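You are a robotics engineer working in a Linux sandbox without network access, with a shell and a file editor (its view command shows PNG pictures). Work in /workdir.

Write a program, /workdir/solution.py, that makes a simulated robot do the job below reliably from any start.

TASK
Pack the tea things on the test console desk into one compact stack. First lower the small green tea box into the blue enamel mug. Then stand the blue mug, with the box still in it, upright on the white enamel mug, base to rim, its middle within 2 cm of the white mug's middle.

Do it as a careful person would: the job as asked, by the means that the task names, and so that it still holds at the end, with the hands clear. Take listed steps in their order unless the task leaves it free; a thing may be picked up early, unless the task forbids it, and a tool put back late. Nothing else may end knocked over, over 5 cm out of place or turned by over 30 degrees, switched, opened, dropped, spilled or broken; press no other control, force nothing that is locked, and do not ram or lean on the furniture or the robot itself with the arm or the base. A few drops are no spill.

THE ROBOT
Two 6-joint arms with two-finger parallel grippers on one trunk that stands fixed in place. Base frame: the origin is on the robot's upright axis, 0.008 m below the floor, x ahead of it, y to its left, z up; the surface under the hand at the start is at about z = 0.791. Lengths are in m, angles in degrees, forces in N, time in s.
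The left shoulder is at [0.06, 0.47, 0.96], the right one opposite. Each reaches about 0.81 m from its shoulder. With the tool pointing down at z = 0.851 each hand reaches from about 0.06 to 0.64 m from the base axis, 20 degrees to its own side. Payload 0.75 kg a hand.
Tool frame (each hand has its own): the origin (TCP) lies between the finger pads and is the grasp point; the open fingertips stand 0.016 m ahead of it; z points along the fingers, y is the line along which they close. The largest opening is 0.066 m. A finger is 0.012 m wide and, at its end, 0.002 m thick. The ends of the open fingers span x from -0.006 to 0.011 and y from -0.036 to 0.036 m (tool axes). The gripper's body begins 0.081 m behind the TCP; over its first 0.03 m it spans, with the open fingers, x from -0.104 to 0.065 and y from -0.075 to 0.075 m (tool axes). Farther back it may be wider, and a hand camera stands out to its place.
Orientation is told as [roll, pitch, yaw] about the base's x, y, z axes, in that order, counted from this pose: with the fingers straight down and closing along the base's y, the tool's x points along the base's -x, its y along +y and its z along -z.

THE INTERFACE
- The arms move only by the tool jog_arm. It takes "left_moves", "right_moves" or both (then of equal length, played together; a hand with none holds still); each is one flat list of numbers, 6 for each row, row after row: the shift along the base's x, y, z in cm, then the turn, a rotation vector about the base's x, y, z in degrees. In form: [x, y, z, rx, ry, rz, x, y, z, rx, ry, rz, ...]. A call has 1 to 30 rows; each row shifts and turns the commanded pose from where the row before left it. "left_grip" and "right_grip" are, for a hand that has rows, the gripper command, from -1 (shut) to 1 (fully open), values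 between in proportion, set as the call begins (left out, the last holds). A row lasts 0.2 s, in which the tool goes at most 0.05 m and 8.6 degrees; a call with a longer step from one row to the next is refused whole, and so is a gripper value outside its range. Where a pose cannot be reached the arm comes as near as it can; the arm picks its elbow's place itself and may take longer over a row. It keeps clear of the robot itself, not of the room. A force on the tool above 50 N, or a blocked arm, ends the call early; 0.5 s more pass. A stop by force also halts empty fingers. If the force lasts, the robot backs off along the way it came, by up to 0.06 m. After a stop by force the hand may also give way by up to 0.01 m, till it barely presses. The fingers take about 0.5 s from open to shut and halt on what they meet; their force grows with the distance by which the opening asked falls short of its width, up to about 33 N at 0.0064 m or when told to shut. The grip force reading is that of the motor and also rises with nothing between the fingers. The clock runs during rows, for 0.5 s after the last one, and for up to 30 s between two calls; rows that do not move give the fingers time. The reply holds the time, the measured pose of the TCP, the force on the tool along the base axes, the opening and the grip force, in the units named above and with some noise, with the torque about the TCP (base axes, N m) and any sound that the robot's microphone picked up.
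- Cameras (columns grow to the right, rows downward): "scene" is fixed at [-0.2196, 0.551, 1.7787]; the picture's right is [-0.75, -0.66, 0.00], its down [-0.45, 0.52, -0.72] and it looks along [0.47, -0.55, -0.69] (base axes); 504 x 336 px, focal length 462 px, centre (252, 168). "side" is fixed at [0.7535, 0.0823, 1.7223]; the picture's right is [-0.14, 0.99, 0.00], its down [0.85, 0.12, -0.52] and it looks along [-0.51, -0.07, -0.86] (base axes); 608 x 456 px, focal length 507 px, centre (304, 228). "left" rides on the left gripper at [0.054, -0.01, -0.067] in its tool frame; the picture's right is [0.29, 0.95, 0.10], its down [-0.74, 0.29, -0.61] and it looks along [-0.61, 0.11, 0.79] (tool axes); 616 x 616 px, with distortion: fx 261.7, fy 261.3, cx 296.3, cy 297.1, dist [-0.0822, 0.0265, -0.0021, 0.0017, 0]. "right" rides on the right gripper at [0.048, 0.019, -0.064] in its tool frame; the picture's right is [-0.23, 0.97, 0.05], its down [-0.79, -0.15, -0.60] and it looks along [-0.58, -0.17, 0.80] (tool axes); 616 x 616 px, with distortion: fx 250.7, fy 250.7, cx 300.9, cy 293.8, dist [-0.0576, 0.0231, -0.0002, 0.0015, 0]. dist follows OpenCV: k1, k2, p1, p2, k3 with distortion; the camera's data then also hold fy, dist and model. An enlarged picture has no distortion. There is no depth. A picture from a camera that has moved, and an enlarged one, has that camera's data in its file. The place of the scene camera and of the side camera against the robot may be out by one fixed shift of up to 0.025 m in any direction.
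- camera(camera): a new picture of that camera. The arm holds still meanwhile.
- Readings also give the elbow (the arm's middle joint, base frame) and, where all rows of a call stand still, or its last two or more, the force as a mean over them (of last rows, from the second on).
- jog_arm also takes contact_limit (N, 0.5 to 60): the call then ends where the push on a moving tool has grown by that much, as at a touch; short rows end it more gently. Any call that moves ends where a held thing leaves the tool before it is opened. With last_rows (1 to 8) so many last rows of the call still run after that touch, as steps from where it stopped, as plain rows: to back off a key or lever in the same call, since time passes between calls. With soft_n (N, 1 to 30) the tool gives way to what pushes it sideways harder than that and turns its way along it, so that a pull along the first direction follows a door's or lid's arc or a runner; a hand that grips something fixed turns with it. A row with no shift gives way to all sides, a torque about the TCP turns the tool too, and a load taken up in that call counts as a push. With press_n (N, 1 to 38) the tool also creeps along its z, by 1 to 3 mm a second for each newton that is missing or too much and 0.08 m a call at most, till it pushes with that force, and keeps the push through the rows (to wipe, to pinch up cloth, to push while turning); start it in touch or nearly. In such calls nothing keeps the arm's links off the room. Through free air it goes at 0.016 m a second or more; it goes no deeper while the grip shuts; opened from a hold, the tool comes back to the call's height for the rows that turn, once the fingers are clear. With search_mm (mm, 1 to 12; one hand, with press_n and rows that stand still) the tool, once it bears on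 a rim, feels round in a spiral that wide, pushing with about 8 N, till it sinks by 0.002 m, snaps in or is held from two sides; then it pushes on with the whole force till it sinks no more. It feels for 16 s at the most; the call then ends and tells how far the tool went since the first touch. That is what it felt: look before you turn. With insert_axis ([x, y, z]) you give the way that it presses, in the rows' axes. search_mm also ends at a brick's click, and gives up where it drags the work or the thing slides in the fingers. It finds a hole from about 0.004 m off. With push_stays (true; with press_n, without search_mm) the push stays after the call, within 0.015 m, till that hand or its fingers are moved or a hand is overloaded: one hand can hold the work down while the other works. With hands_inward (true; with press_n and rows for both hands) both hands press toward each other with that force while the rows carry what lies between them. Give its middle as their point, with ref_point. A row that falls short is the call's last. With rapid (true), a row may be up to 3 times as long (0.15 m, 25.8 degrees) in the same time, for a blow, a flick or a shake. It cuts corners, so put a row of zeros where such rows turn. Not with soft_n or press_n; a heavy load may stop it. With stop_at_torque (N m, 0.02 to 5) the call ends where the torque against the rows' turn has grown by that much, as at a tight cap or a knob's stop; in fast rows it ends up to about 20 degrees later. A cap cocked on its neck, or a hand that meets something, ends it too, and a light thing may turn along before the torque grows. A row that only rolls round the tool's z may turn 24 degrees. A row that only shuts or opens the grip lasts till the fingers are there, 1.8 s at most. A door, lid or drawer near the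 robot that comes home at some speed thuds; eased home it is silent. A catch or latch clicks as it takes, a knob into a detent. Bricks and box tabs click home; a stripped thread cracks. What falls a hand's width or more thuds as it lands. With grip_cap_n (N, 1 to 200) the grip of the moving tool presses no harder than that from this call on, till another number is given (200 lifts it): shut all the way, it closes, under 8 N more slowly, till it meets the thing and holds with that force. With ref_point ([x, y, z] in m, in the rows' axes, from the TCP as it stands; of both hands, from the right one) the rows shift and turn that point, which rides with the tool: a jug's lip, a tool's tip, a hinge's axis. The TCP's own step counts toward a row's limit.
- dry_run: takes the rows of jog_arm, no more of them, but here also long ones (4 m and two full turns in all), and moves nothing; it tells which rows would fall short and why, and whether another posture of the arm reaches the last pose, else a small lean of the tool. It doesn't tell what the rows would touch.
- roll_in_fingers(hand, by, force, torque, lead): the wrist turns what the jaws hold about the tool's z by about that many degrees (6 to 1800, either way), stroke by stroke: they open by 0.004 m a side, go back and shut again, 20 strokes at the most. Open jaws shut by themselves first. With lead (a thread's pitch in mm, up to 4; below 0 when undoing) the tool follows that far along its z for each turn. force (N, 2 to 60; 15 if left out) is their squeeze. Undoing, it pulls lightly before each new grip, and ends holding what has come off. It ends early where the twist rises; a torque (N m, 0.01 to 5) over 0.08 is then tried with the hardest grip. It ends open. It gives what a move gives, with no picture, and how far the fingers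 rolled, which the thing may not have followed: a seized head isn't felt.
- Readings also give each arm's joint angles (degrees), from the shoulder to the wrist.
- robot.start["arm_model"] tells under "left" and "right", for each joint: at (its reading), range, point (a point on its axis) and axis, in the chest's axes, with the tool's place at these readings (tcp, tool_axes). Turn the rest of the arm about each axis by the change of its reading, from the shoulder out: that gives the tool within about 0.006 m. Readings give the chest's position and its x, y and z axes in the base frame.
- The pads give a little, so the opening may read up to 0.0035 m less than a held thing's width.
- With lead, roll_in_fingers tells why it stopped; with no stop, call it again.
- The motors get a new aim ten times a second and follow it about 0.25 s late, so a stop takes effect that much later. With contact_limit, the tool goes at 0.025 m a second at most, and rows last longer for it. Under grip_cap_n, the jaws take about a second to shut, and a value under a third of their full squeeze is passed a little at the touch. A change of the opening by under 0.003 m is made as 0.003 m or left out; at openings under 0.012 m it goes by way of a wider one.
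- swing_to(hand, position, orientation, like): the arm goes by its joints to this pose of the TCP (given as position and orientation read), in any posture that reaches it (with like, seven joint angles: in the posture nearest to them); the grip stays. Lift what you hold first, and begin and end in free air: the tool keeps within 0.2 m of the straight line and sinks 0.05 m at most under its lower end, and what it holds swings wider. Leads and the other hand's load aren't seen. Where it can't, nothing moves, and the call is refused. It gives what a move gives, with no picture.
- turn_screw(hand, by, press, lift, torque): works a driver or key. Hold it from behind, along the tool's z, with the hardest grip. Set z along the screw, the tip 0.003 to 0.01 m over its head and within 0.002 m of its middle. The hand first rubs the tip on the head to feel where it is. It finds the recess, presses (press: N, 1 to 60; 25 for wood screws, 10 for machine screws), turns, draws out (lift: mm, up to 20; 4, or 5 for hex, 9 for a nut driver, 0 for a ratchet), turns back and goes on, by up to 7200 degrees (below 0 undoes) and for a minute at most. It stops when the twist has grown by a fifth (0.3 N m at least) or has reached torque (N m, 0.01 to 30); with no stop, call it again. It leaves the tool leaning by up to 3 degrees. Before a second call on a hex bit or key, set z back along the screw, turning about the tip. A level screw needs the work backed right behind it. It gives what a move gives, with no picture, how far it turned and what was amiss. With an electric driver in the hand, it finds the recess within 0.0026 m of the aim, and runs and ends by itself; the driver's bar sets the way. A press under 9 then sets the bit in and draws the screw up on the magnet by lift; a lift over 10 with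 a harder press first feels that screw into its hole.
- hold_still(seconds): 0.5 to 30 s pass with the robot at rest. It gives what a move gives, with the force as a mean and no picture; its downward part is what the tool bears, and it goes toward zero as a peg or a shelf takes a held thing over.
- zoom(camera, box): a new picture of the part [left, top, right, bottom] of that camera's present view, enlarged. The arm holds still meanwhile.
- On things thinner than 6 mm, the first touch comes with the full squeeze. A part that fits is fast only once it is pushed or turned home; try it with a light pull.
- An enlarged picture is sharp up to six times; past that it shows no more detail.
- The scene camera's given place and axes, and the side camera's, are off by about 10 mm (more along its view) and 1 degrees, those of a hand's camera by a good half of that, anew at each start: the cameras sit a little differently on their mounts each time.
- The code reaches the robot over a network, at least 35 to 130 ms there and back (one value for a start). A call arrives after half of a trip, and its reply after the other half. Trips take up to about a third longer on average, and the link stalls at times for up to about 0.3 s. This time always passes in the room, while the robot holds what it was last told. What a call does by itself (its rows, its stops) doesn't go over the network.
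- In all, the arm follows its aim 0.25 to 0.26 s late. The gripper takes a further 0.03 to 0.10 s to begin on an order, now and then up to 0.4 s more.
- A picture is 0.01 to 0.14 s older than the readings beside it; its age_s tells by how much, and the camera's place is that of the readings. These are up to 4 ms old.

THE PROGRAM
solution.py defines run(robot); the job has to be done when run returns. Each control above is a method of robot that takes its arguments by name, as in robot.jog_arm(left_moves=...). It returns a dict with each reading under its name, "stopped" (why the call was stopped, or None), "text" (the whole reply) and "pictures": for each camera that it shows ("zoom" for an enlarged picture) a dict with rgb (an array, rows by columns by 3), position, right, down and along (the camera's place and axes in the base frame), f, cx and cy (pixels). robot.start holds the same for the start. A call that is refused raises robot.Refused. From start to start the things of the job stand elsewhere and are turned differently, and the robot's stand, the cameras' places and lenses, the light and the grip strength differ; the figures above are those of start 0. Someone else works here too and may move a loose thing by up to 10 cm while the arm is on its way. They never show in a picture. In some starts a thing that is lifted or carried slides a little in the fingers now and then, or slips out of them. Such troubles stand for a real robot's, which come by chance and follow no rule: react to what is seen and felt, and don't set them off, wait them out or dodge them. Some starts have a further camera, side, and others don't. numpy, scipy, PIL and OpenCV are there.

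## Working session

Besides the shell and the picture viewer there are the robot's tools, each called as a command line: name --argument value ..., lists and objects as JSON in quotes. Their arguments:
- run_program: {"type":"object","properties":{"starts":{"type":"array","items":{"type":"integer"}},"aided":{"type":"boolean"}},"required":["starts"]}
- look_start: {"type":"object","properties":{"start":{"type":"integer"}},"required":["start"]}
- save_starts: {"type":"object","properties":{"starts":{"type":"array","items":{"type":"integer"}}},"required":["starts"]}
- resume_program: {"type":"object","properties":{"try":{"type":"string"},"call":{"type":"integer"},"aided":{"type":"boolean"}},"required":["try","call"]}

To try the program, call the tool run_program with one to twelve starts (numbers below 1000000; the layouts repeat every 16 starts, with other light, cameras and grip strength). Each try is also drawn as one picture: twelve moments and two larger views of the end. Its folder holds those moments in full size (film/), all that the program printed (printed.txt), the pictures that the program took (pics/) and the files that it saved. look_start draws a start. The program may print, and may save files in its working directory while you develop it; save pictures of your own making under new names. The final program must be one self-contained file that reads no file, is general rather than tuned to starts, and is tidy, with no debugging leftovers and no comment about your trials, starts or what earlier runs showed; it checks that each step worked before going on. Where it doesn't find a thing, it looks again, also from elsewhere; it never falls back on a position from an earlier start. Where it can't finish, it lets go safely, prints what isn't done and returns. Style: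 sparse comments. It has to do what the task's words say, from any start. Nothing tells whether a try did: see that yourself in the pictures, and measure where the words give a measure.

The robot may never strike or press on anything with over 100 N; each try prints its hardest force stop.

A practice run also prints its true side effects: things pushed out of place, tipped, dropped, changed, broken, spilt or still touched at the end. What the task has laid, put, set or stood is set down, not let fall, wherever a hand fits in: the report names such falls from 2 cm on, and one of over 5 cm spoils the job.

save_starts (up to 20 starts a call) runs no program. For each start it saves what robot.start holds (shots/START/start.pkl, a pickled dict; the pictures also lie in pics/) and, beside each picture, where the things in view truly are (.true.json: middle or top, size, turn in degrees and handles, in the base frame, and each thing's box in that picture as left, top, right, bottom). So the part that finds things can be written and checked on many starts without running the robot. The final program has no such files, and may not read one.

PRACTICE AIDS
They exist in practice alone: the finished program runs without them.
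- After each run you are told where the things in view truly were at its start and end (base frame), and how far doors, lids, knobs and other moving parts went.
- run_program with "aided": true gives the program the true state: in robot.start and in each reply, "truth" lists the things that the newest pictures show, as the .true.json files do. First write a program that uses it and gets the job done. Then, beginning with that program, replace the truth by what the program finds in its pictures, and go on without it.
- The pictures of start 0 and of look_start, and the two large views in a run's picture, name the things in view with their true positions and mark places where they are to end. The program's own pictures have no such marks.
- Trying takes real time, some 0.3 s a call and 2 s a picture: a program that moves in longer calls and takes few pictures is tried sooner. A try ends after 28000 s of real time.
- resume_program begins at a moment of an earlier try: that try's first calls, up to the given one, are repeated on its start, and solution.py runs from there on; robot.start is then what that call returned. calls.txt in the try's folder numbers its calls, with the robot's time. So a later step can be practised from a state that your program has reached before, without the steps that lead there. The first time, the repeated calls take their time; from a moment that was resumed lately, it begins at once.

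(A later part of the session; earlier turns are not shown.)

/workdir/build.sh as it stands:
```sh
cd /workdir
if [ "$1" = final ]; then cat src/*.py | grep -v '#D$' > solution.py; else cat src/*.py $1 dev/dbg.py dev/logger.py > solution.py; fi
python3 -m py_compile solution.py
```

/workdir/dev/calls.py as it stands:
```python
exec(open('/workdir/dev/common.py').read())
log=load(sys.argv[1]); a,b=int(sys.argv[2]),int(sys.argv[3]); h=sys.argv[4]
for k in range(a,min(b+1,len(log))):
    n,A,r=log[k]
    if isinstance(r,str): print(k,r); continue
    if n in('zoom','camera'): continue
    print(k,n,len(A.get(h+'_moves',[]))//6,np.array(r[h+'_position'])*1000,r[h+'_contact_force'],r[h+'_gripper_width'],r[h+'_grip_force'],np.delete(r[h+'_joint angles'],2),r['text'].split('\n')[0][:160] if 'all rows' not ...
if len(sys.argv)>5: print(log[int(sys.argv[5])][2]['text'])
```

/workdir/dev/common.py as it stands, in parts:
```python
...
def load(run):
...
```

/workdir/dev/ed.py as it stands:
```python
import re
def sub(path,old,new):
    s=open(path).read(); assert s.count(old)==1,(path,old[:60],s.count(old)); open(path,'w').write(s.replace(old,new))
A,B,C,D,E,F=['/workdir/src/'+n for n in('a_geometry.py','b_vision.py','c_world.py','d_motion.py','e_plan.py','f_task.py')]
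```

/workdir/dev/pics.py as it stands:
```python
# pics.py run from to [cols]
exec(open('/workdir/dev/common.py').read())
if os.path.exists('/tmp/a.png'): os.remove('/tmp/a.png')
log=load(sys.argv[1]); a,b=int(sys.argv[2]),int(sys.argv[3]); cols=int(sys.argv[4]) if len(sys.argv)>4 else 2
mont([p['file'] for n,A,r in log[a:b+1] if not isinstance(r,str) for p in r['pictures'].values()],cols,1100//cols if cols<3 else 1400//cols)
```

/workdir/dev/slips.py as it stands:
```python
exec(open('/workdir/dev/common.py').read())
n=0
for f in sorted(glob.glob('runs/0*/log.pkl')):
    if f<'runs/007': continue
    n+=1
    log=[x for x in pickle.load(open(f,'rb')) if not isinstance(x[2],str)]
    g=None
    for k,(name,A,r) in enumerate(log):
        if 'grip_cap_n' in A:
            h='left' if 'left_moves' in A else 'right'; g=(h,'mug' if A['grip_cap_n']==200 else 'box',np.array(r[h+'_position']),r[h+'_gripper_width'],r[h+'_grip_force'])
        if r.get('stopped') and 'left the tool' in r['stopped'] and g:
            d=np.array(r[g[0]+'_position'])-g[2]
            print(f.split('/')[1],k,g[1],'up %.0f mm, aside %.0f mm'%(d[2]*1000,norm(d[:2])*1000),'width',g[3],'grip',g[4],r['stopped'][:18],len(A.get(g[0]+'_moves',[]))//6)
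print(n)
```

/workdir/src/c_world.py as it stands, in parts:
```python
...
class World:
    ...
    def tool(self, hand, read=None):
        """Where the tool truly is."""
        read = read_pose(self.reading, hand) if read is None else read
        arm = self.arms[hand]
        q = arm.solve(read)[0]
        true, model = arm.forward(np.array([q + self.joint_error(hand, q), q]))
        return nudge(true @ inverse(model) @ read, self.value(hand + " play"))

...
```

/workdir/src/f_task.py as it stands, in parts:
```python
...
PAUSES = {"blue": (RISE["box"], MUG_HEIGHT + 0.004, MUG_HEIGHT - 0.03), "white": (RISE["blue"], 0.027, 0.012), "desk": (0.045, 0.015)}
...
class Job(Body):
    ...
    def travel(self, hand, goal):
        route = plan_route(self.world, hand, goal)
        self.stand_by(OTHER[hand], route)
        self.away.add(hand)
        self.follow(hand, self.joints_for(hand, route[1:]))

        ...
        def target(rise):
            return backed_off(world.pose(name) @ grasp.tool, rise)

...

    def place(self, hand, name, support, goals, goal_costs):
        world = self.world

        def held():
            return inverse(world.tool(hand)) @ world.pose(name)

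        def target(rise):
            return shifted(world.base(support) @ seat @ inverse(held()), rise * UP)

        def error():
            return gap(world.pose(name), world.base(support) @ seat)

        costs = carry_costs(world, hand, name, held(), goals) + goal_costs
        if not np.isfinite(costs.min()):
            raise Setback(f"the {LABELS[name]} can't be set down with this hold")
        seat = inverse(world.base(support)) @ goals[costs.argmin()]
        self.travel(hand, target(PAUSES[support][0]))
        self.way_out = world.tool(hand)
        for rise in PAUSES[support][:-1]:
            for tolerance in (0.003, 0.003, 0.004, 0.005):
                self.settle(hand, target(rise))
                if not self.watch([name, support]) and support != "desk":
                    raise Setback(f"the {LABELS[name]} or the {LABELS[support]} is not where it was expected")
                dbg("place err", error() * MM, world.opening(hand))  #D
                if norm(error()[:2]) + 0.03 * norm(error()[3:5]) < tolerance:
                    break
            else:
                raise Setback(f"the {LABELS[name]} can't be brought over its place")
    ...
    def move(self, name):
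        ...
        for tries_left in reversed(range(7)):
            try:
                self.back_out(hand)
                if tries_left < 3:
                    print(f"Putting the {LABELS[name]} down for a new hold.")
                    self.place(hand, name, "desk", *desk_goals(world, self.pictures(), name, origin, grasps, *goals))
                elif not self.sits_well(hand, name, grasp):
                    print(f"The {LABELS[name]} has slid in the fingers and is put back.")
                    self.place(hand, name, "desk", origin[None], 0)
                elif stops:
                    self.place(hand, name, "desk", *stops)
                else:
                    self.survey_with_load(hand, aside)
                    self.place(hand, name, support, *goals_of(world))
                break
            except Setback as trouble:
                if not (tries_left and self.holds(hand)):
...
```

run_program --starts '[238,239,240,241,242,243,244,245,246,247,248,249]' --aided true

```text
start 238: the program ran to its end; ended at 303 s after 303 calls; force stops 0; side effects: none; picture: runs/023_start238/film.png
truly, at the start (base frame, m): small tea box middle [0.534, 0.107, 0.846], turned -109.0 degrees; enamel mug middle [0.334, 0.049, 0.843], turned -44.0 degrees; enamel mug middle [0.321, -0.116, 0.843], turned -174.0 degrees; lid middle [0.544, 0.36, 0.987], turned -134.0 degrees; glass tea flask middle [0.544, 0.36, 0.9], turned -134.0 degrees; tied red test lead middle [0.357, -0.329, 0.809], turned -120.0 degrees; keyboard middle [0.55, -0.186, 0.815], turned -89.0 degrees; test console line selector middle [0.655, -0.193, 0.93], turned to 60.0 degrees (shut 0.0, open 120.0)
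truly, at the end (base frame, m): small tea box middle [0.334, -0.121, 0.931], turned 154.0 degrees; enamel mug middle [0.322, -0.12, 0.924], turned -160.0 degrees; enamel mug middle [0.321, -0.116, 0.843], turned -174.0 degrees; tied red test lead middle [0.357, -0.329, 0.809], turned -120.0 degrees; lid middle [0.544, 0.36, 0.987], turned -134.0 degrees; tied black test lead middle [0.394, -0.569, 0.809], turned -16.0 degrees; glass tea flask middle [0.544, 0.36, 0.9], turned -134.0 degrees; computer mouse middle [0.528, -0.494, 0.82], turned -122.0 degrees; keyboard middle [0.55, -0.186, 0.815], turned -89.0 degrees
truly, parts that move: test console line selector turns from 0 (shut) to 120 (open) degrees: 60 at the start, 60 to 60 on the way, 60 at the end; test console log button slides from 0 (shut) to 4 (open) mm: -0 at the start, -0 to -0 on the way, -0 at the end; test console print button slides from 0 (shut) to 4 (open) mm: -0 at the start, -0 to -0 on the way, -0 at the end
The blue mug has slid in the fingers and is put back.
The blue mug has slid in the fingers and is put back.
Done: the tea box is in the blue mug
Done: the blue mug stands on the white mug

start 239: the program ran to its end; ended at 226 s after 219 calls; force stops 0; side effects: none; picture: runs/023_start239/film.png
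truly, at the start (base frame, m): small tea box middle [0.434, 0.141, 0.748], turned -2.0 degrees; enamel mug middle [0.338, 0.186, 0.745], turned -44.0 degrees; enamel mug middle [0.298, -0.045, 0.745], turned -163.0 degrees; lid middle [0.424, 0.349, 0.866], turned -66.0 degrees; glass tea flask middle [0.424, 0.349, 0.792], turned -66.0 degrees; keyboard middle [0.473, -0.168, 0.721], turned -84.0 degrees; test console line selector middle [0.56, -0.276, 0.822], turned to 60.0 degrees (shut 0.0, open 120.0); test console log button middle [0.567, -0.37, 0.812], slid to -0.0 (shut 0.0, open 0.004)
truly, at the end (base frame, m): small tea box middle [0.313, -0.047, 0.823], turned -127.0 degrees; enamel mug middle [0.299, -0.049, 0.817], turned -159.0 degrees; enamel mug middle [0.299, -0.047, 0.745], turned -164.0 degrees; lid middle [0.424, 0.349, 0.866], turned -66.0 degrees; glass tea flask middle [0.424, 0.349, 0.792], turned -66.0 degrees
truly, parts that move: test console line selector turns from 0 (shut) to 120 (open) degrees: 60 at the start, 60 to 60 on the way, 60 at the end; test console log button slides from 0 (shut) to 4 (open) mm: -0 at the start, -0 to -0 on the way, -0 at the end; test console print button slides from 0 (shut) to 4 (open) mm: -0 at the start, -0 to -0 on the way, -0 at the end
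The blue mug has slid in the fingers and is put back.
Done: the tea box is in the blue mug
Done: the blue mug stands on the white mug

start 240: the program ran to its end; ended at 192 s after 175 calls; force stops 0; side effects: none; picture: runs/023_start240/film.png
truly, at the start (base frame, m): small tea box middle [0.571, 0.063, 0.836], turned -115.0 degrees; enamel mug middle [0.288, 0.108, 0.834], turned -41.0 degrees; enamel mug middle [0.394, -0.104, 0.834], turned -123.0 degrees; lid middle [0.529, 0.295, 0.97], turned -69.0 degrees; glass tea flask middle [0.529, 0.295, 0.886], turned -69.0 degrees; keyboard middle [0.566, -0.251, 0.806], turned -86.0 degrees
truly, at the end (base frame, m): small tea box middle [0.407, -0.091, 0.92], turned -162.0 degrees; enamel mug middle [0.396, -0.104, 0.914], turned -118.0 degrees; enamel mug middle [0.394, -0.103, 0.834], turned -123.0 degrees; lid middle [0.529, 0.295, 0.97], turned -69.0 degrees; tied red test lead middle [0.409, -0.47, 0.8], turned 63.0 degrees; glass tea flask middle [0.529, 0.295, 0.886], turned -69.0 degrees
truly, parts that move: test console line selector turns from 0 (shut) to 120 (open) degrees: 60 at the start, 60 to 60 on the way, 60 at the end; test console log button slides from 0 (shut) to 4 (open) mm: -0 at the start, -0 to -0 on the way, -0 at the end; test console computer door turns from 0 (shut) to 100 (open) degrees: 0 at the start, 0 to 0 on the way, 0 at the end
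Done: the tea box is in the blue mug
Done: the blue mug stands on the white mug

start 241: the program ran to its end; ended at 317 s after 272 calls; force stops 0; side effects: none; picture: runs/023_start241/film.png
truly, at the start (base frame, m): small tea box middle [0.56, 0.061, 0.85], turned -93.0 degrees; enamel mug middle [0.406, 0.116, 0.848], turned -49.0 degrees; enamel mug middle [0.344, -0.174, 0.848], turned -79.0 degrees; lid middle [0.591, 0.322, 0.989], turned -116.0 degrees; glass tea flask middle [0.591, 0.322, 0.903], turned -116.0 degrees; keyboard middle [0.537, -0.234, 0.818], turned -94.0 degrees; test console line selector middle [0.638, -0.298, 0.935], turned to 60.0 degrees (shut 0.0, open 120.0)
truly, at the end (base frame, m): 
truly, parts that move: test console line selector turns from 0 (shut) to 120 (open) degrees: 60 at the start, 60 to 60 on the way, 60 at the end; test console log button slides from 0 (shut) to 4 (open) mm: -0 at the start, -0 to -0 on the way, -0 at the end
The blue mug has slid in the fingers and is put back.
Starting over: stopped in row 8 (right hand): the held thing left the tool; the commanded pose is now the measured one
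Starting over: stopped in row 5 (right hand): the held thing left the tool; the commanded pose is now the measured one
Done: the tea box is in the blue mug
Done: the blue mug stands on the white mug

start 242: the program ran to its end; ended at 169 s after 160 calls; force stops 0; side effects: none; picture: runs/023_start242/film.png
truly, at the start (base frame, m): small tea box middle [0.459, 0.099, 0.744], turned 169.0 degrees; enamel mug middle [0.267, 0.041, 0.742], turned -53.0 degrees; enamel mug middle [0.268, -0.205, 0.742], turned 19.0 degrees; lid middle [0.419, 0.261, 0.879], turned -125.0 degrees; glass tea flask middle [0.419, 0.261, 0.797], turned -125.0 degrees; keyboard middle [0.43, -0.233, 0.717], turned -86.0 degrees
truly, at the end (base frame, m): small tea box middle [0.25, -0.208, 0.82], turned 59.0 degrees; enamel mug middle [0.269, -0.205, 0.814], turned 16.0 degrees; enamel mug middle [0.268, -0.205, 0.742], turned 19.0 degrees; lid middle [0.419, 0.261, 0.879], turned -125.0 degrees; keyboard middle [0.43, -0.233, 0.717], turned -86.0 degrees; glass tea flask middle [0.419, 0.261, 0.797], turned -125.0 degrees; test console line selector middle [0.583, -0.327, 0.818], turned to 60.0 degrees (shut 0.0, open 120.0)
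truly, parts that move: test console line selector turns from 0 (shut) to 120 (open) degrees: 60 at the start, 60 to 60 on the way, 60 at the end
Done: the tea box is in the blue mug
Done: the blue mug stands on the white mug

start 243: the program ran to its end; ended at 220 s after 205 calls; force stops 0; side effects: none; picture: runs/023_start243/film.png
truly, at the start (base frame, m): small tea box middle [0.494, 0.059, 0.74], turned 142.0 degrees; enamel mug middle [0.326, 0.02, 0.737], turned -46.0 degrees; enamel mug middle [0.295, -0.13, 0.737], turned -155.0 degrees; lid middle [0.521, 0.25, 0.876], turned -142.0 degrees; glass tea flask middle [0.521, 0.25, 0.794], turned -142.0 degrees; keyboard middle [0.49, -0.238, 0.711], turned -91.0 degrees; test console line selector middle [0.609, -0.343, 0.814], turned to 60.0 degrees (shut 0.0, open 120.0)
truly, at the end (base frame, m): small tea box middle [0.309, -0.122, 0.815], turned 80.0 degrees; enamel mug middle [0.298, -0.133, 0.809], turned -138.0 degrees; enamel mug middle [0.295, -0.13, 0.737], turned -156.0 degrees; lid middle [0.521, 0.25, 0.876], turned -142.0 degrees; tied red test lead middle [0.366, -0.462, 0.707], turned -18.0 degrees; glass tea flask middle [0.521, 0.25, 0.794], turned -142.0 degrees
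truly, parts that move: test console line selector turns from 0 (shut) to 120 (open) degrees: 60 at the start, 60 to 60 on the way, 60 at the end
Starting over: stopped in row 5 (left hand): the held thing left the tool; the commanded pose is now the measured one
Done: the tea box is in the blue mug
Done: the blue mug stands on the white mug

start 244: the program ran to its end; ended at 169 s after 166 calls; force stops 0; side effects: none; picture: runs/023_start244/film.png
truly, at the start (base frame, m): small tea box middle [0.525, 0.205, 0.837], turned -68.0 degrees; enamel mug middle [0.383, 0.12, 0.835], turned -42.0 degrees; enamel mug middle [0.343, -0.143, 0.835], turned 44.0 degrees; lid middle [0.466, 0.323, 0.975], turned -128.0 degrees; glass tea flask middle [0.466, 0.323, 0.889], turned -128.0 degrees; keyboard middle [0.522, -0.235, 0.806], turned -84.0 degrees
truly, at the end (base frame, m): small tea box middle [0.332, -0.152, 0.924], turned -11.0 degrees; enamel mug middle [0.346, -0.146, 0.917], turned 28.0 degrees; enamel mug middle [0.343, -0.143, 0.835], turned 45.0 degrees; lid middle [0.466, 0.323, 0.975], turned -128.0 degrees; glass tea flask middle [0.466, 0.323, 0.889], turned -128.0 degrees; keyboard middle [0.522, -0.235, 0.806], turned -84.0 degrees
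truly, parts that move: test console line selector turns from 0 (shut) to 120 (open) degrees: 60 at the start, 60 to 60 on the way, 60 at the end
Done: the tea box is in the blue mug
Done: the blue mug stands on the white mug

start 245: the program ran to its end; ended at 183 s after 161 calls; force stops 0; side effects: none; picture: runs/023_start245/film.png
truly, at the start (base frame, m): small tea box middle [0.502, -0.052, 0.793], turned -158.0 degrees; enamel mug middle [0.345, 0.081, 0.791], turned -46.0 degrees; enamel mug middle [0.245, -0.334, 0.791], turned -92.0 degrees; test console line selector middle [0.518, -0.468, 0.872], turned to 60.0 degrees (shut 0.0, open 120.0); lid middle [0.489, 0.207, 0.923], turned -70.0 degrees; test console log button middle [0.51, -0.568, 0.862], slid to -0.0 (shut 0.0, open 0.004); glass tea flask middle [0.489, 0.207, 0.842], turned -70.0 degrees; keyboard middle [0.432, -0.314, 0.764], turned -94.0 degrees; test console all stop button middle [0.496, -0.752, 0.862], slid to -0.0 (shut 0.0, open 0.004); tied red test lead middle [0.192, -0.614, 0.759], turned -103.0 degrees; computer mouse middle [0.35, -0.756, 0.769], turned -137.0 degrees
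truly, at the end (base frame, m): small tea box middle [0.247, -0.32, 0.873], turned -155.0 degrees; enamel mug middle [0.245, -0.334, 0.867], turned -96.0 degrees; enamel mug middle [0.245, -0.334, 0.791], turned -92.0 degrees; keyboard middle [0.432, -0.314, 0.764], turned -94.0 degrees; test console line selector middle [0.518, -0.468, 0.872], turned to 60.0 degrees (shut 0.0, open 120.0); lid middle [0.489, 0.207, 0.923], turned -70.0 degrees; test console log button middle [0.51, -0.568, 0.862], slid to -0.0 (shut 0.0, open 0.004); tied red test lead middle [0.192, -0.614, 0.759], turned -103.0 degrees
truly, parts that move: test console line selector turns from 0 (shut) to 120 (open) degrees: 60 at the start, 60 to 60 on the way, 60 at the end; test console log button slides from 0 (shut) to 4 (open) mm: -0 at the start, -0 to -0 on the way, -0 at the end; test console all stop button slides from 0 (shut) to 4 (open) mm: -0 at the start, -0 to -0 on the way, -0 at the end; test console computer door turns from 0 (shut) to 100 (open) degrees: 0 at the start, 0 to 0 on the way, 0 at the end; test console print button slides from 0 (shut) to 4 (open) mm: -0 at the start, -0 to -0 on the way, -0 at the end
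Done: the tea box is in the blue mug
Done: the blue mug stands on the white mug

start 246: the program ran to its end; ended at 181 s after 175 calls; force stops 0; side effects: none; picture: runs/023_start246/film.png
truly, at the start (base frame, m): small tea box middle [0.376, 0.123, 0.768], turned 160.0 degrees; enamel mug middle [0.256, 0.087, 0.766], turned -29.0 degrees; enamel mug middle [0.29, -0.26, 0.766], turned 77.0 degrees; lid middle [0.448, 0.24, 0.889], turned -125.0 degrees; glass tea flask middle [0.448, 0.24, 0.813], turned -125.0 degrees; keyboard middle [0.434, -0.253, 0.74], turned -90.0 degrees; test console line selector middle [0.529, -0.389, 0.844], turned to 60.0 degrees (shut 0.0, open 120.0)
truly, at the end (base frame, m): small tea box middle [0.28, -0.277, 0.845], turned 123.0 degrees; enamel mug middle [0.285, -0.259, 0.839], turned 94.0 degrees; enamel mug middle [0.289, -0.26, 0.766], turned 77.0 degrees; lid middle [0.448, 0.24, 0.889], turned -125.0 degrees; test console line selector middle [0.529, -0.389, 0.844], turned to 60.0 degrees (shut 0.0, open 120.0); keyboard middle [0.434, -0.253, 0.74], turned -90.0 degrees; glass tea flask middle [0.448, 0.24, 0.813], turned -125.0 degrees; size seventy-six capacitor middle [0.415, -0.542, 0.79], turned 88.0 degrees; test console log button middle [0.529, -0.485, 0.834], slid to -0.0 (shut 0.0, open 0.004); tied red test lead middle [0.279, -0.575, 0.735], turned -110.0 degrees
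truly, parts that move: test console line selector turns from 0 (shut) to 120 (open) degrees: 60 at the start, 60 to 60 on the way, 60 at the end; test console log button slides from 0 (shut) to 4 (open) mm: -0 at the start, -0 to -0 on the way, -0 at the end; test console print button slides from 0 (shut) to 4 (open) mm: -0 at the start, -0 to -0 on the way, -0 at the end; test console clear button slides from 0 (shut) to 4 (open) mm: -0 at the start, -0 to -0 on the way, -0 at the end
Done: the tea box is in the blue mug
Done: the blue mug stands on the white mug

start 247: the program ran to its end; ended at 191 s after 176 calls; force stops 0; side effects: none; picture: runs/023_start247/film.png
truly, at the start (base frame, m): small tea box middle [0.47, 0.191, 0.851], turned -179.0 degrees; enamel mug middle [0.329, 0.147, 0.849], turned -58.0 degrees; enamel mug middle [0.361, -0.175, 0.849], turned 178.0 degrees; lid middle [0.48, 0.39, 1.005], turned -130.0 degrees; glass tea flask middle [0.48, 0.39, 0.912], turned -130.0 degrees; four hundred kilopascal pressure transmitter middle [0.608, 0.295, 0.851], turned 177.0 degrees; keyboard middle [0.52, -0.169, 0.82], turned -85.0 degrees
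truly, at the end (base frame, m): small tea box middle [0.376, -0.178, 0.937], turned 156.0 degrees; enamel mug middle [0.363, -0.173, 0.93], turned -174.0 degrees; enamel mug middle [0.363, -0.171, 0.849], turned 177.0 degrees; lid middle [0.48, 0.39, 1.005], turned -130.0 degrees; tied red test lead middle [0.381, -0.535, 0.814], turned -16.0 degrees; glass tea flask middle [0.48, 0.39, 0.912], turned -130.0 degrees; keyboard middle [0.52, -0.169, 0.82], turned -85.0 degrees
truly, parts that move: test console line selector turns from 0 (shut) to 120 (open) degrees: 60 at the start, 60 to 60 on the way, 60 at the end; test console log button slides from 0 (shut) to 4 (open) mm: -0 at the start, -0 to -0 on the way, -0 at the end; test console print button slides from 0 (shut) to 4 (open) mm: -0 at the start, -0 to -0 on the way, -0 at the end
Done: the tea box is in the blue mug
Done: the blue mug stands on the white mug

start 248: the program ran to its end; ended at 191 s after 167 calls; force stops 0; side effects: none; picture: runs/023_start248/film.png
truly, at the start (base frame, m): small tea box middle [0.544, 0.218, 0.758], turned 130.0 degrees; enamel mug middle [0.285, 0.11, 0.756], turned -32.0 degrees; enamel mug middle [0.301, -0.249, 0.756], turned -20.0 degrees; lid middle [0.45, 0.266, 0.881], turned -43.0 degrees; glass tea flask middle [0.45, 0.266, 0.804], turned -43.0 degrees; keyboard middle [0.453, -0.228, 0.729], turned -88.0 degrees
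truly, at the end (base frame, m): small tea box middle [0.29, -0.239, 0.836], turned -45.0 degrees; enamel mug middle [0.299, -0.252, 0.83], turned -36.0 degrees; enamel mug middle [0.3, -0.248, 0.756], turned -20.0 degrees; lid middle [0.45, 0.266, 0.881], turned -43.0 degrees; keyboard middle [0.453, -0.228, 0.729], turned -88.0 degrees; tied red test lead middle [0.296, -0.552, 0.725], turned -57.0 degrees
truly, parts that move: test console line selector turns from 0 (shut) to 120 (open) degrees: 60 at the start, 60 to 60 on the way, 60 at the end; test console log button slides from 0 (shut) to 4 (open) mm: -0 at the start, -0 to -0 on the way, -0 at the end; test console print button slides from 0 (shut) to 4 (open) mm: -0 at the start, -0 to -0 on the way, -0 at the end
Done: the tea box is in the blue mug
Done: the blue mug stands on the white mug

start 249: the program ran to its end; ended at 168 s after 169 calls; force stops 0; side effects: none; picture: runs/023_start249/film.png
truly, at the start (base frame, m): small tea box middle [0.566, -0.065, 0.818], turned 141.0 degrees; enamel mug middle [0.423, 0.028, 0.816], turned -60.0 degrees; enamel mug middle [0.361, -0.154, 0.816], turned 101.0 degrees; lid middle [0.561, 0.155, 0.963], turned -151.0 degrees; glass tea flask middle [0.561, 0.155, 0.874], turned -151.0 degrees; keyboard middle [0.516, -0.375, 0.788], turned -94.0 degrees; test console line selector middle [0.643, -0.5, 0.901], turned to 60.0 degrees (shut 0.0, open 120.0)
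truly, at the end (base frame, m): small tea box middle [0.362, -0.169, 0.902], turned -41.0 degrees; enamel mug middle [0.367, -0.154, 0.896], turned 81.0 degrees; enamel mug middle [0.361, -0.154, 0.816], turned 101.0 degrees; lid middle [0.561, 0.155, 0.963], turned -151.0 degrees; glass tea flask middle [0.561, 0.155, 0.874], turned -151.0 degrees; keyboard middle [0.516, -0.375, 0.788], turned -94.0 degrees
truly, parts that move: test console line selector turns from 0 (shut) to 120 (open) degrees: 60 at the start, 60 to 60 on the way, 60 at the end
Done: the tea box is in the blue mug
Done: the blue mug stands on the white mug
```

View /workdir/runs/023_start241/film.png

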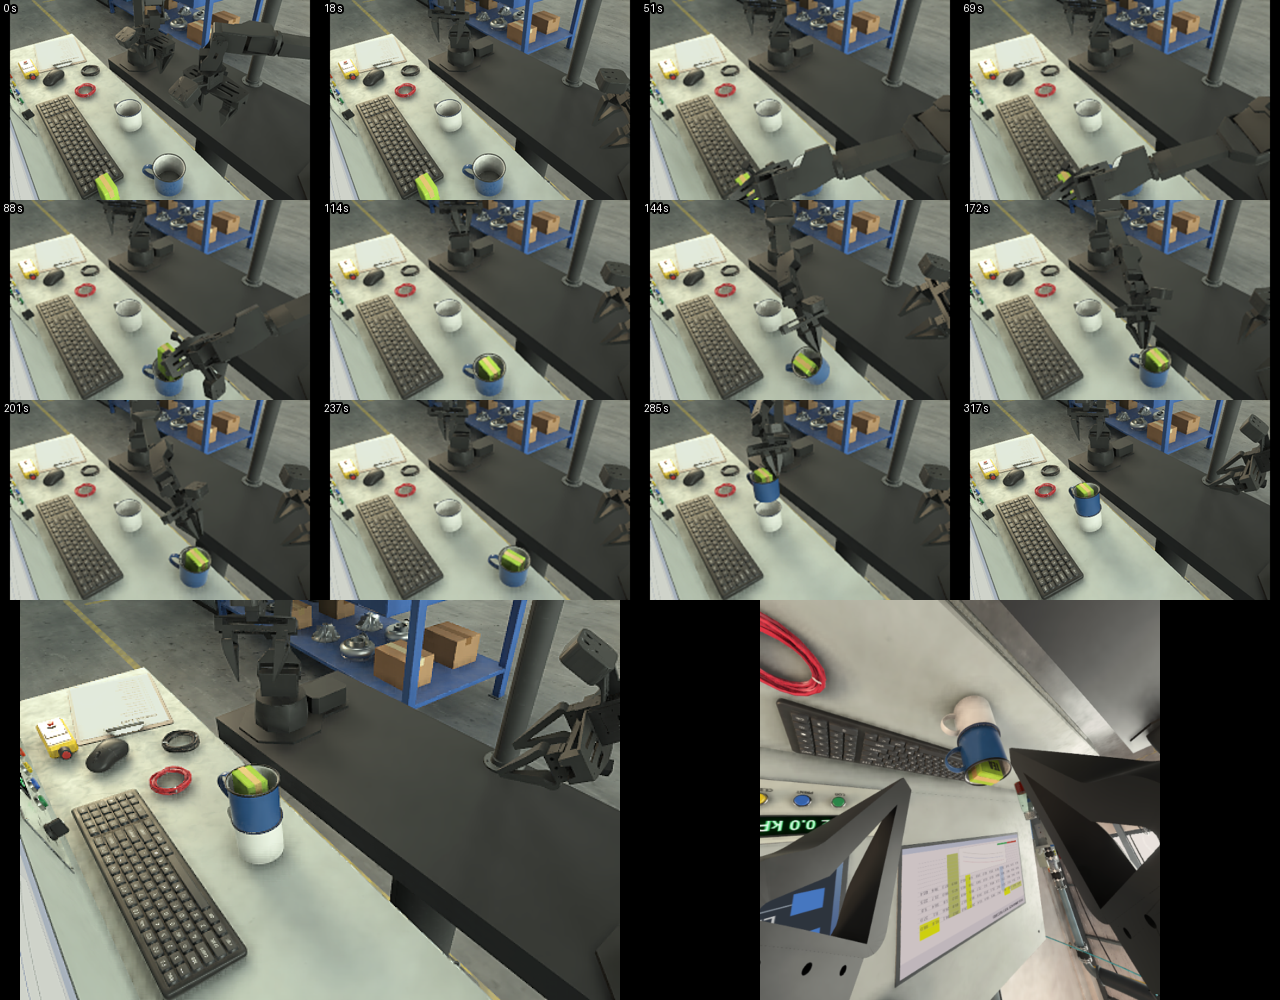

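```bash
cd /workdir && export OMP_NUM_THREADS=1; for r in 022_start221 023_start238 023_start239 023_start241; do echo == $r; awk '/^plan blue/{f=1} f' runs/$r/dbg.txt | grep -E "^plan|^width|^held|STOPPED|SOUND|^final" | cut -c1-130; done; python3 dev/slips.py | tail -6; echo; for r in runs/02[123]_*; do awk '/^plan blue/{f=1} f' $r/dbg.txt | grep -E "^held" | sed -E 's/.*\] \[(.*)\].*/\1/' | awk '{printf "%s ", $3}'; done
```

```text
== 022_start221
plan blue right False 18 1.9
width 0.0033 0.0032 28.8
held [  7.1 -23.9  25.1  18.3  -1.5   2.9] [ 3.7  3.1 18.8] 0.0033
final err [-0.4 -0.1 15.1  0.1 -0.1 -1.6] -1
final err [ 1.4  0.5  0.6  0.1 -0.4  3.2] -1
plan blue right False 17 1.6
width 0.0036 0.0032 28.6
held [ 0.1 -2.1  1.1  0.8 -0.5 -0.9] [-0.7  0.9  0.5] 0.0036
final err [ 0.1 -0.  12.2 -0.3 -0.   1.7] -1
final err [ 3.   1.2  0.2  0.5 -0.8  2.6] -1
== 023_start238
plan blue right False 18 1.4
width 0.0042 0.0034 21.2
held [  3.   26.2  26.3 -16.   -4.5   3.3] [-1.6  2.1 17.7] 0.0044
final err [-0.1  0.9 15.4  0.4  0.2  1.6] -1
final err [-0.4  0.9  0.2  0.3 -0.1  1.7] -1
plan blue right False 18 1.3
width 0.0035 0.0034 20.9
held [ 10.4  25.   26.1 -15.6   1.    2.4] [-1.3  0.9 19.9] 0.0043
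final err [-0.7 -0.3 15.  -0.   0.4  5.6] -1
final err [-0.6  0.9 -0.3  0.2  0.4 -2.8] -1
plan blue right False 18 1.1
width 0.0038 0.0034 21.2
held [ 4.1  3.   1.8 -2.1  1.8 -1.4] [-0.9  2.6  2. ] 0.0038
final err [ 0.6  0.1 11.8  0.  -0.1  3. ] -1
final err [ 0.  -0.6  0.1 -0.2  0.3 -0.6] -1
== 023_start239
plan blue left False 9 1.5
width 0.0029 0.0028 33.4
held [  7.1 -28.4  27.9  20.3  -1.4   2.8] [ 6.1  3.7 20.5] 0.0032
final err [-0.4  0.2 14.1 -0.4  0.1 -3.5] -1
final err [ 1.5 -0.3  0.3  0.1 -0.5  0.9] -1
plan blue left False 9 1.2
width 0.0032 0.0028 32.8
held [ 4.5 -2.9  4.7  0.4  1.5 -7.7] [-2.9 -0.4  4.3] 0.0032
final err [-0.9  1.2 11.5  0.4  0.2  1.2] -1
final err [ 1.6 -3.4 -0.2 -0.9 -0.2 -1.8] -1
== 023_start241
plan blue right False 45 2.0
width 0.0053 0.0045 33.2
held [ 14.3  41.2  21.6 -18.9  -1.5  18.8] [-1.5 -5.1 14.4] 0.0032
STOPPED stopped in row 8 (right hand): the held thing left the tool; the commanded pose is now the measured one
plan blue right False 45 3.4
width 0.0059 0.0045 32.4
STOPPED stopped in row 5 (right hand): the held thing left the tool; the commanded pose is now the measured one
plan blue right False 45 1.4
width 0.0066 0.0045 32.8
held [ 2.4  4.   0.3 -3.6 -0.4  1.2] [-2.9  1.5 -0.4] 0.0066
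final err [-0.8 -0.4 11.7 -0.1 -0.1  3.6] -1
final err [ 1.8  1.9  1.   0.4 -0.2 -0.3] -1
021_start226 187 mug up 169 mm, aside 55 mm width 0.0024 grip 22.5 stopped in row 7 ( 27
022_start228 49 box up 40 mm, aside 1 mm width 0.0369 grip 8.5 stopped in row 5 ( 5
023_start241 136 mug up 60 mm, aside 11 mm width 0.0053 grip 33.2 stopped in row 8 ( 8
023_start241 186 mug up 41 mm, aside 17 mm width 0.0059 grip 32.4 stopped in row 5 ( 5
023_start243 48 box up 39 mm, aside 8 mm width 0.0322 grip 8.7 stopped in row 5 ( 5
100

-1.4 0.3 -0.1 0.2 1.8 17.6 1.1 -0.6 -0.1 0.2 12.4 0.8 -0.4 18.8 0.5 0. 2.3 -0.5 -0.1 0.2 -0.1 1.1 -0.1 1.7 0.2 1.2 17.7 19.9 2. 20.5 4.3 0. 14.4 -0.4 -0.6 0.3 0.5 0.6 -2.2 0.1 0.3 0.6 
```

```bash
cd /workdir && export OMP_NUM_THREADS=1; cp -r src /tmp/src_bak23; python3 - <<'E'
exec(open('/workdir/dev/ed.py').read())
sub(F,'''    def place(self, hand, name, support, goals, goal_costs):
        world = self.world
''','''    def place(self, hand, name, support, goals, goal_costs, at_once=False):
        """Line a held thing up over the best of its goals, unless it has to go down at once, and set it down."""
        world = self.world
        pauses = () if at_once else PAUSES[support][:-1]
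''')
sub(F,'''        self.travel(hand, target(PAUSES[support][0]))
        self.way_out = world.tool(hand)
        for rise in PAUSES[support][:-1]:
''','''        if pauses:
            self.travel(hand, target(pauses[0]))
        self.way_out = world.tool(hand)
        for rise in pauses:
''')
sub(F,'''self.place(hand, name, "desk", origin[None], 0)''','''self.place(hand, name, "desk", origin[None], 0, at_once=True)''')
E
./build.sh; sed -n '/    def place/,/    def choose/p' src/f_task.py | head -30
```

```text
    def place(self, hand, name, support, goals, goal_costs, at_once=False):
        """Line a held thing up over the best of its goals, unless it has to go down at once, and set it down."""
        world = self.world
        pauses = () if at_once else PAUSES[support][:-1]

        def held():
            return inverse(world.tool(hand)) @ world.pose(name)

        def target(rise):
            return shifted(world.base(support) @ seat @ inverse(held()), rise * UP)

        def error():
            return gap(world.pose(name), world.base(support) @ seat)

        costs = carry_costs(world, hand, name, held(), goals) + goal_costs
        if not np.isfinite(costs.min()):
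            raise Setback(f"the {LABELS[name]} can't be set down with this hold")
        seat = inverse(world.base(support)) @ goals[costs.argmin()]
        if pauses:
            self.travel(hand, target(pauses[0]))
        self.way_out = world.tool(hand)
        for rise in pauses:
            for tolerance in (0.003, 0.003, 0.004, 0.005):
                self.settle(hand, target(rise))
                if not self.watch([name, support]) and support != "desk":
                    raise Setback(f"the {LABELS[name]} or the {LABELS[support]} is not where it was expected")
                dbg("place err", error() * MM, world.opening(hand))  #D
                if norm(error()[:2]) + 0.03 * norm(error()[3:5]) < tolerance:
                    break
            else:
```

run_program --starts '[221,238,239,241]' --aided true

```text
start 221: the program ran to its end; ended at 171 s after 155 calls; force stops 0; side effects: none; picture: runs/024_start221/film.png
truly, at the start (base frame, m): small tea box middle [0.419, 0.131, 0.738], turned 103.0 degrees; enamel mug middle [0.418, -0.063, 0.735], turned 3.0 degrees; enamel mug middle [0.614, -0.26, 0.735], turned -58.0 degrees; lid middle [0.365, 0.214, 0.859], turned -59.0 degrees; glass tea flask middle [0.365, 0.214, 0.784], turned -59.0 degrees; keyboard middle [0.704, -0.122, 0.71], turned -42.0 degrees
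truly, at the end (base frame, m): small tea box middle [0.608, -0.247, 0.812], turned 149.0 degrees; enamel mug middle [0.614, -0.26, 0.806], turned -59.0 degrees; enamel mug middle [0.614, -0.26, 0.735], turned -59.0 degrees; lid middle [0.365, 0.214, 0.859], turned -59.0 degrees; glass tea flask middle [0.365, 0.214, 0.784], turned -59.0 degrees
truly, parts that move: test console computer door turns from 0 (shut) to 100 (open) degrees: 0 at the start, 0 to 0 on the way, 0 at the end; test console line selector turns from 0 (shut) to 120 (open) degrees: 60 at the start, 60 to 60 on the way, 60 at the end; test console log button slides from 0 (shut) to 4 (open) mm: -0 at the start, -0 to -0 on the way, -0 at the end; test console print button slides from 0 (shut) to 4 (open) mm: -0 at the start, -0 to -0 on the way, -0 at the end
Done: the tea box is in the blue mug
Done: the blue mug stands on the white mug

start 238: the program ran to its end; ended at 177 s after 172 calls; force stops 0; side effects: none; picture: runs/024_start238/film.png
truly, at the start (base frame, m): small tea box middle [0.534, 0.107, 0.846], turned -109.0 degrees; enamel mug middle [0.334, 0.049, 0.843], turned -44.0 degrees; enamel mug middle [0.321, -0.116, 0.843], turned -174.0 degrees; lid middle [0.544, 0.36, 0.987], turned -134.0 degrees; glass tea flask middle [0.544, 0.36, 0.9], turned -134.0 degrees; tied red test lead middle [0.357, -0.329, 0.809], turned -120.0 degrees; keyboard middle [0.55, -0.186, 0.815], turned -89.0 degrees; test console line selector middle [0.655, -0.193, 0.93], turned to 60.0 degrees (shut 0.0, open 120.0)
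truly, at the end (base frame, m): small tea box middle [0.337, -0.114, 0.931], turned 152.0 degrees; enamel mug middle [0.322, -0.118, 0.924], turned -164.0 degrees; enamel mug middle [0.321, -0.116, 0.843], turned -174.0 degrees; tied red test lead middle [0.357, -0.329, 0.809], turned -120.0 degrees; lid middle [0.544, 0.36, 0.987], turned -134.0 degrees; tied black test lead middle [0.394, -0.569, 0.809], turned -16.0 degrees; glass tea flask middle [0.544, 0.36, 0.9], turned -134.0 degrees; computer mouse middle [0.528, -0.494, 0.82], turned -122.0 degrees; keyboard middle [0.55, -0.186, 0.815], turned -89.0 degrees
truly, parts that move: test console line selector turns from 0 (shut) to 120 (open) degrees: 60 at the start, 60 to 60 on the way, 60 at the end; test console log button slides from 0 (shut) to 4 (open) mm: -0 at the start, -0 to -0 on the way, -0 at the end; test console print button slides from 0 (shut) to 4 (open) mm: -0 at the start, -0 to -0 on the way, -0 at the end
Done: the tea box is in the blue mug
Done: the blue mug stands on the white mug

start 239: the program ran to its end; ended at 170 s after 157 calls; force stops 0; side effects: none; picture: runs/024_start239/film.png
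truly, at the start (base frame, m): small tea box middle [0.434, 0.141, 0.748], turned -2.0 degrees; enamel mug middle [0.338, 0.186, 0.745], turned -44.0 degrees; enamel mug middle [0.298, -0.045, 0.745], turned -163.0 degrees; lid middle [0.424, 0.349, 0.866], turned -66.0 degrees; glass tea flask middle [0.424, 0.349, 0.792], turned -66.0 degrees; keyboard middle [0.473, -0.168, 0.721], turned -84.0 degrees; test console line selector middle [0.56, -0.276, 0.822], turned to 60.0 degrees (shut 0.0, open 120.0); test console log button middle [0.567, -0.37, 0.812], slid to -0.0 (shut 0.0, open 0.004)
truly, at the end (base frame, m): small tea box middle [0.317, -0.043, 0.823], turned -112.0 degrees; enamel mug middle [0.301, -0.05, 0.817], turned -142.0 degrees; enamel mug middle [0.298, -0.045, 0.745], turned -163.0 degrees; lid middle [0.424, 0.349, 0.866], turned -66.0 degrees; glass tea flask middle [0.424, 0.349, 0.792], turned -66.0 degrees
truly, parts that move: test console line selector turns from 0 (shut) to 120 (open) degrees: 60 at the start, 60 to 60 on the way, 60 at the end; test console log button slides from 0 (shut) to 4 (open) mm: -0 at the start, -0 to -0 on the way, -0 at the end; test console print button slides from 0 (shut) to 4 (open) mm: -0 at the start, -0 to -0 on the way, -0 at the end
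Done: the tea box is in the blue mug
Done: the blue mug stands on the white mug

start 241: the program ran to its end; ended at 309 s after 278 calls; force stops 0; side effects: none; picture: runs/024_start241/film.png
truly, at the start (base frame, m): small tea box middle [0.56, 0.061, 0.85], turned -93.0 degrees; enamel mug middle [0.406, 0.116, 0.848], turned -49.0 degrees; enamel mug middle [0.344, -0.174, 0.848], turned -79.0 degrees; lid middle [0.591, 0.322, 0.989], turned -116.0 degrees; glass tea flask middle [0.591, 0.322, 0.903], turned -116.0 degrees; keyboard middle [0.537, -0.234, 0.818], turned -94.0 degrees; test console line selector middle [0.638, -0.298, 0.935], turned to 60.0 degrees (shut 0.0, open 120.0)
truly, at the end (base frame, m): 
truly, parts that move: test console line selector turns from 0 (shut) to 120 (open) degrees: 60 at the start, 60 to 60 on the way, 60 at the end; test console log button slides from 0 (shut) to 4 (open) mm: -0 at the start, -0 to -0 on the way, -0 at the end
The blue mug has slid in the fingers and is put back.
Trying again: the blue mug does not go down into its place
The blue mug has slid in the fingers and is put back.
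Trying again: the blue mug does not go down into its place
The blue mug has slid in the fingers and is put back.
Trying again: the blue mug does not go down into its place
The blue mug has slid in the fingers and is put back.
Trying again: the blue mug does not go down into its place
Starting over: stopped in row 9 (right hand): the held thing left the tool; the commanded pose is now the measured one
Done: the tea box is in the blue mug
Done: the blue mug stands on the white mug
```

```bash
cd /workdir && export OMP_NUM_THREADS=1; awk '/^plan blue/{f=1} f' runs/024_start241/dbg.txt | awk '/^pick end/{f=1} f' | grep -v "^  see" | cut -c1-100 | head -30; n=$(python3 - <<'E'
import pickle
log=pickle.load(open('runs/024_start241/log.pkl','rb'))
print([k for k,(n,A,r) in enumerate(log) if A.get('grip_cap_n')==200][0])
E
); python3 dev/calls.py 024_start241 $n $((n+22)) right | cut -c1-120; python3 dev/pics.py 024_start241 $n $((n+17)) 4
```

```text
pick end [ 0.2  1.   3.7  0.1  0.2 -0. ]
width 0.0053 0.0045 33.3
  #125 blue [384.5 102.6 850.9] y-55 t23.2 box [379.6 116.5 863.4] y84 t23.7 white [ 342.6 -173.8  8
held [ 14.7  36.3  23.  -13.4  -0.4  19.5] [ 2.4 -7.8 16.2] 0.0035
  #134 blue [384.8 111.7 850.6] y-41 t21.2 box [376.4 124.6 862.2] y97 t21.6 white [ 342.7 -173.7  8
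final err [-34.3 -10.5   8.4  -3.9  20.9   8.4] -1
RETRY the blue mug does not go down into its place
  #141 blue [387.6 104.5 849.6] y-46 t25.9 box [381.3 116.7 863.2] y92 t26.4 white [ 342.7 -173.7  8
held [ 16.4  40.4  24.  -22.   -2.1  14.4] [-3.8 -3.2 17.5] 0.0024
  #150 blue [379.8 111.9 850.1] y-58 t19.2 box [375.  127.  861.1] y81 t19.6 white [ 342.7 -173.7  8
final err [-35.   -4.1   6.1  -2.6  19.2  -8.1] -1
RETRY the blue mug does not go down into its place
  #156 blue [390.3 103.4 849.8] y-50 t28.2 box [385.3 116.  863.4] y89 t28.7 white [ 342.9 -173.8  8
held [ 16.2  43.6  25.2 -21.3  -1.7  18.3] [-2.6 -6.3 17.8] 0.0018
  #165 blue [384.6 113.8 849. ] y-40 t19.4 box [375.6 126.1 861. ] y98 t19.8 white [ 342.8 -173.8  8
final err [-33.9  -7.5   6.2  -2.   19.4   9.9] -1
RETRY the blue mug does not go down into its place
  #171 blue [394.3 107.  848.2] y-33 t29.6 box [386.8 116.1 863.5] y103 t30.2 white [ 342.8 -173.8  
held [ 19.   45.3  25.2 -32.7  -5.6   8. ] [-12.4   5.3  19.3] 0.0018
  #177 blue [385.5 117.  848.8] y-50 t19.6 box [378.9 130.2 861.1] y88 t20.1 white [ 342.8 -173.7  8
final err [-31.2   1.3   6.    1.5  19.6   0.2] -1
RETRY the blue mug does not go down into its place
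STOPPED stopped in row 9 (right hand): the held thing left the tool; the commanded pose is now the m
SETBACK stopped in row 9 (right hand): the held thing left the tool; the commanded pose is now the m
route right 1 [ 88.  91.  88.  73.  84.  84.  90. 105. 120. 133. 145. 155. 161. 163.]
handle blue 0.56 -0.18
  #198 blue [364.6 111.  843.3] y-45 t0.0 box [345.  123.2 852.6] y94 t0.2 white [ 343.2 -174.   843
plan blue right False 36 3.0
route right 1 [169. 171. 170. 165. 156. 145. 133. 118. 103.  81.  61.  48.  38.  31.]
  #201 blue [364.6 111.  843.3] y-45 t0.0 box [345.  123.2 852.6] y94 t0.2 white [ 343.2 -174.   843
120 jog_arm 7 [361.4 122.9 893.1] [-6.3, -6.7, -0.1] 0.0053 33.3 [ 56.3  45.3  63.6  40.5  36.9 -53.4] time: 143.1
121 jog_arm 5 [362.4 105.6 929.9] [12.2, 17.3, -5.4] 0.0035 32.9 [ 55.1  39.7  66.7  39.4  39.6 -52.5] time: 144.7
126 jog_arm 7 [352.2 117.4 922.8] [12.1, 20.2, -2.8] 0.0018 32.8 [ 61.3  37.   74.4  20.7  21.4 -52.4] time: 148.7
127 jog_arm 3 [352.9 117.3 923.2] [-0.7, 3.3, 4.7] 0.0018 33.1 [ 61.2  36.9  74.6  21.7  21.2 -53.8] time: 149.9
128 jog_arm 3 [353.1 117.2 923.2] [2.9, 6.8, 5.9] 0.0018 32.4 [ 61.2  36.9  74.6  21.5  21.1 -53.5] time: 151.2
129 jog_arm 3 [352.1 117.2 922.6] [-9.0, -9.5, 3.2] 0.0018 32.7 [ 61.4  36.9  74.6  19.8  21.3 -51.3] time: 152.4
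130 jog_arm 3 [353.1 117.  922.8] [0.0, 5.8, 6.6] 0.0018 33.3 [ 61.2  36.9  74.5  20.6  21.3 -52.1] time: 153.6
135 hold_still 0 [353.3 117.  922.9] [0.4, 6.3, 6.3] 0.0018 32.5 [ 61.2  36.9  74.5  20.6  21.2 -52.2] time: 157.7
136 jog_arm 7 [368.5 102.9 933.1] [-13.3, -16.2, 2.7] 0.0024 33.1 [ 54.6  39.2  67.4  40.   38.5 -53.6] time: 159.8
137 jog_arm 3 [366.6 105.4 932.2] [-9.8, -15.7, 3.9] 0.0024 32.9 [ 54.8  39.7  66.6  40.   39.3 -52.8] time: 161.0
142 jog_arm 7 [351.9 125.7 919.8] [0.1, 5.2, 7.3] 0.0018 32.8 [ 65.4  38.3  73.3 -15.6  19.4 -10.1] time: 164.8
```

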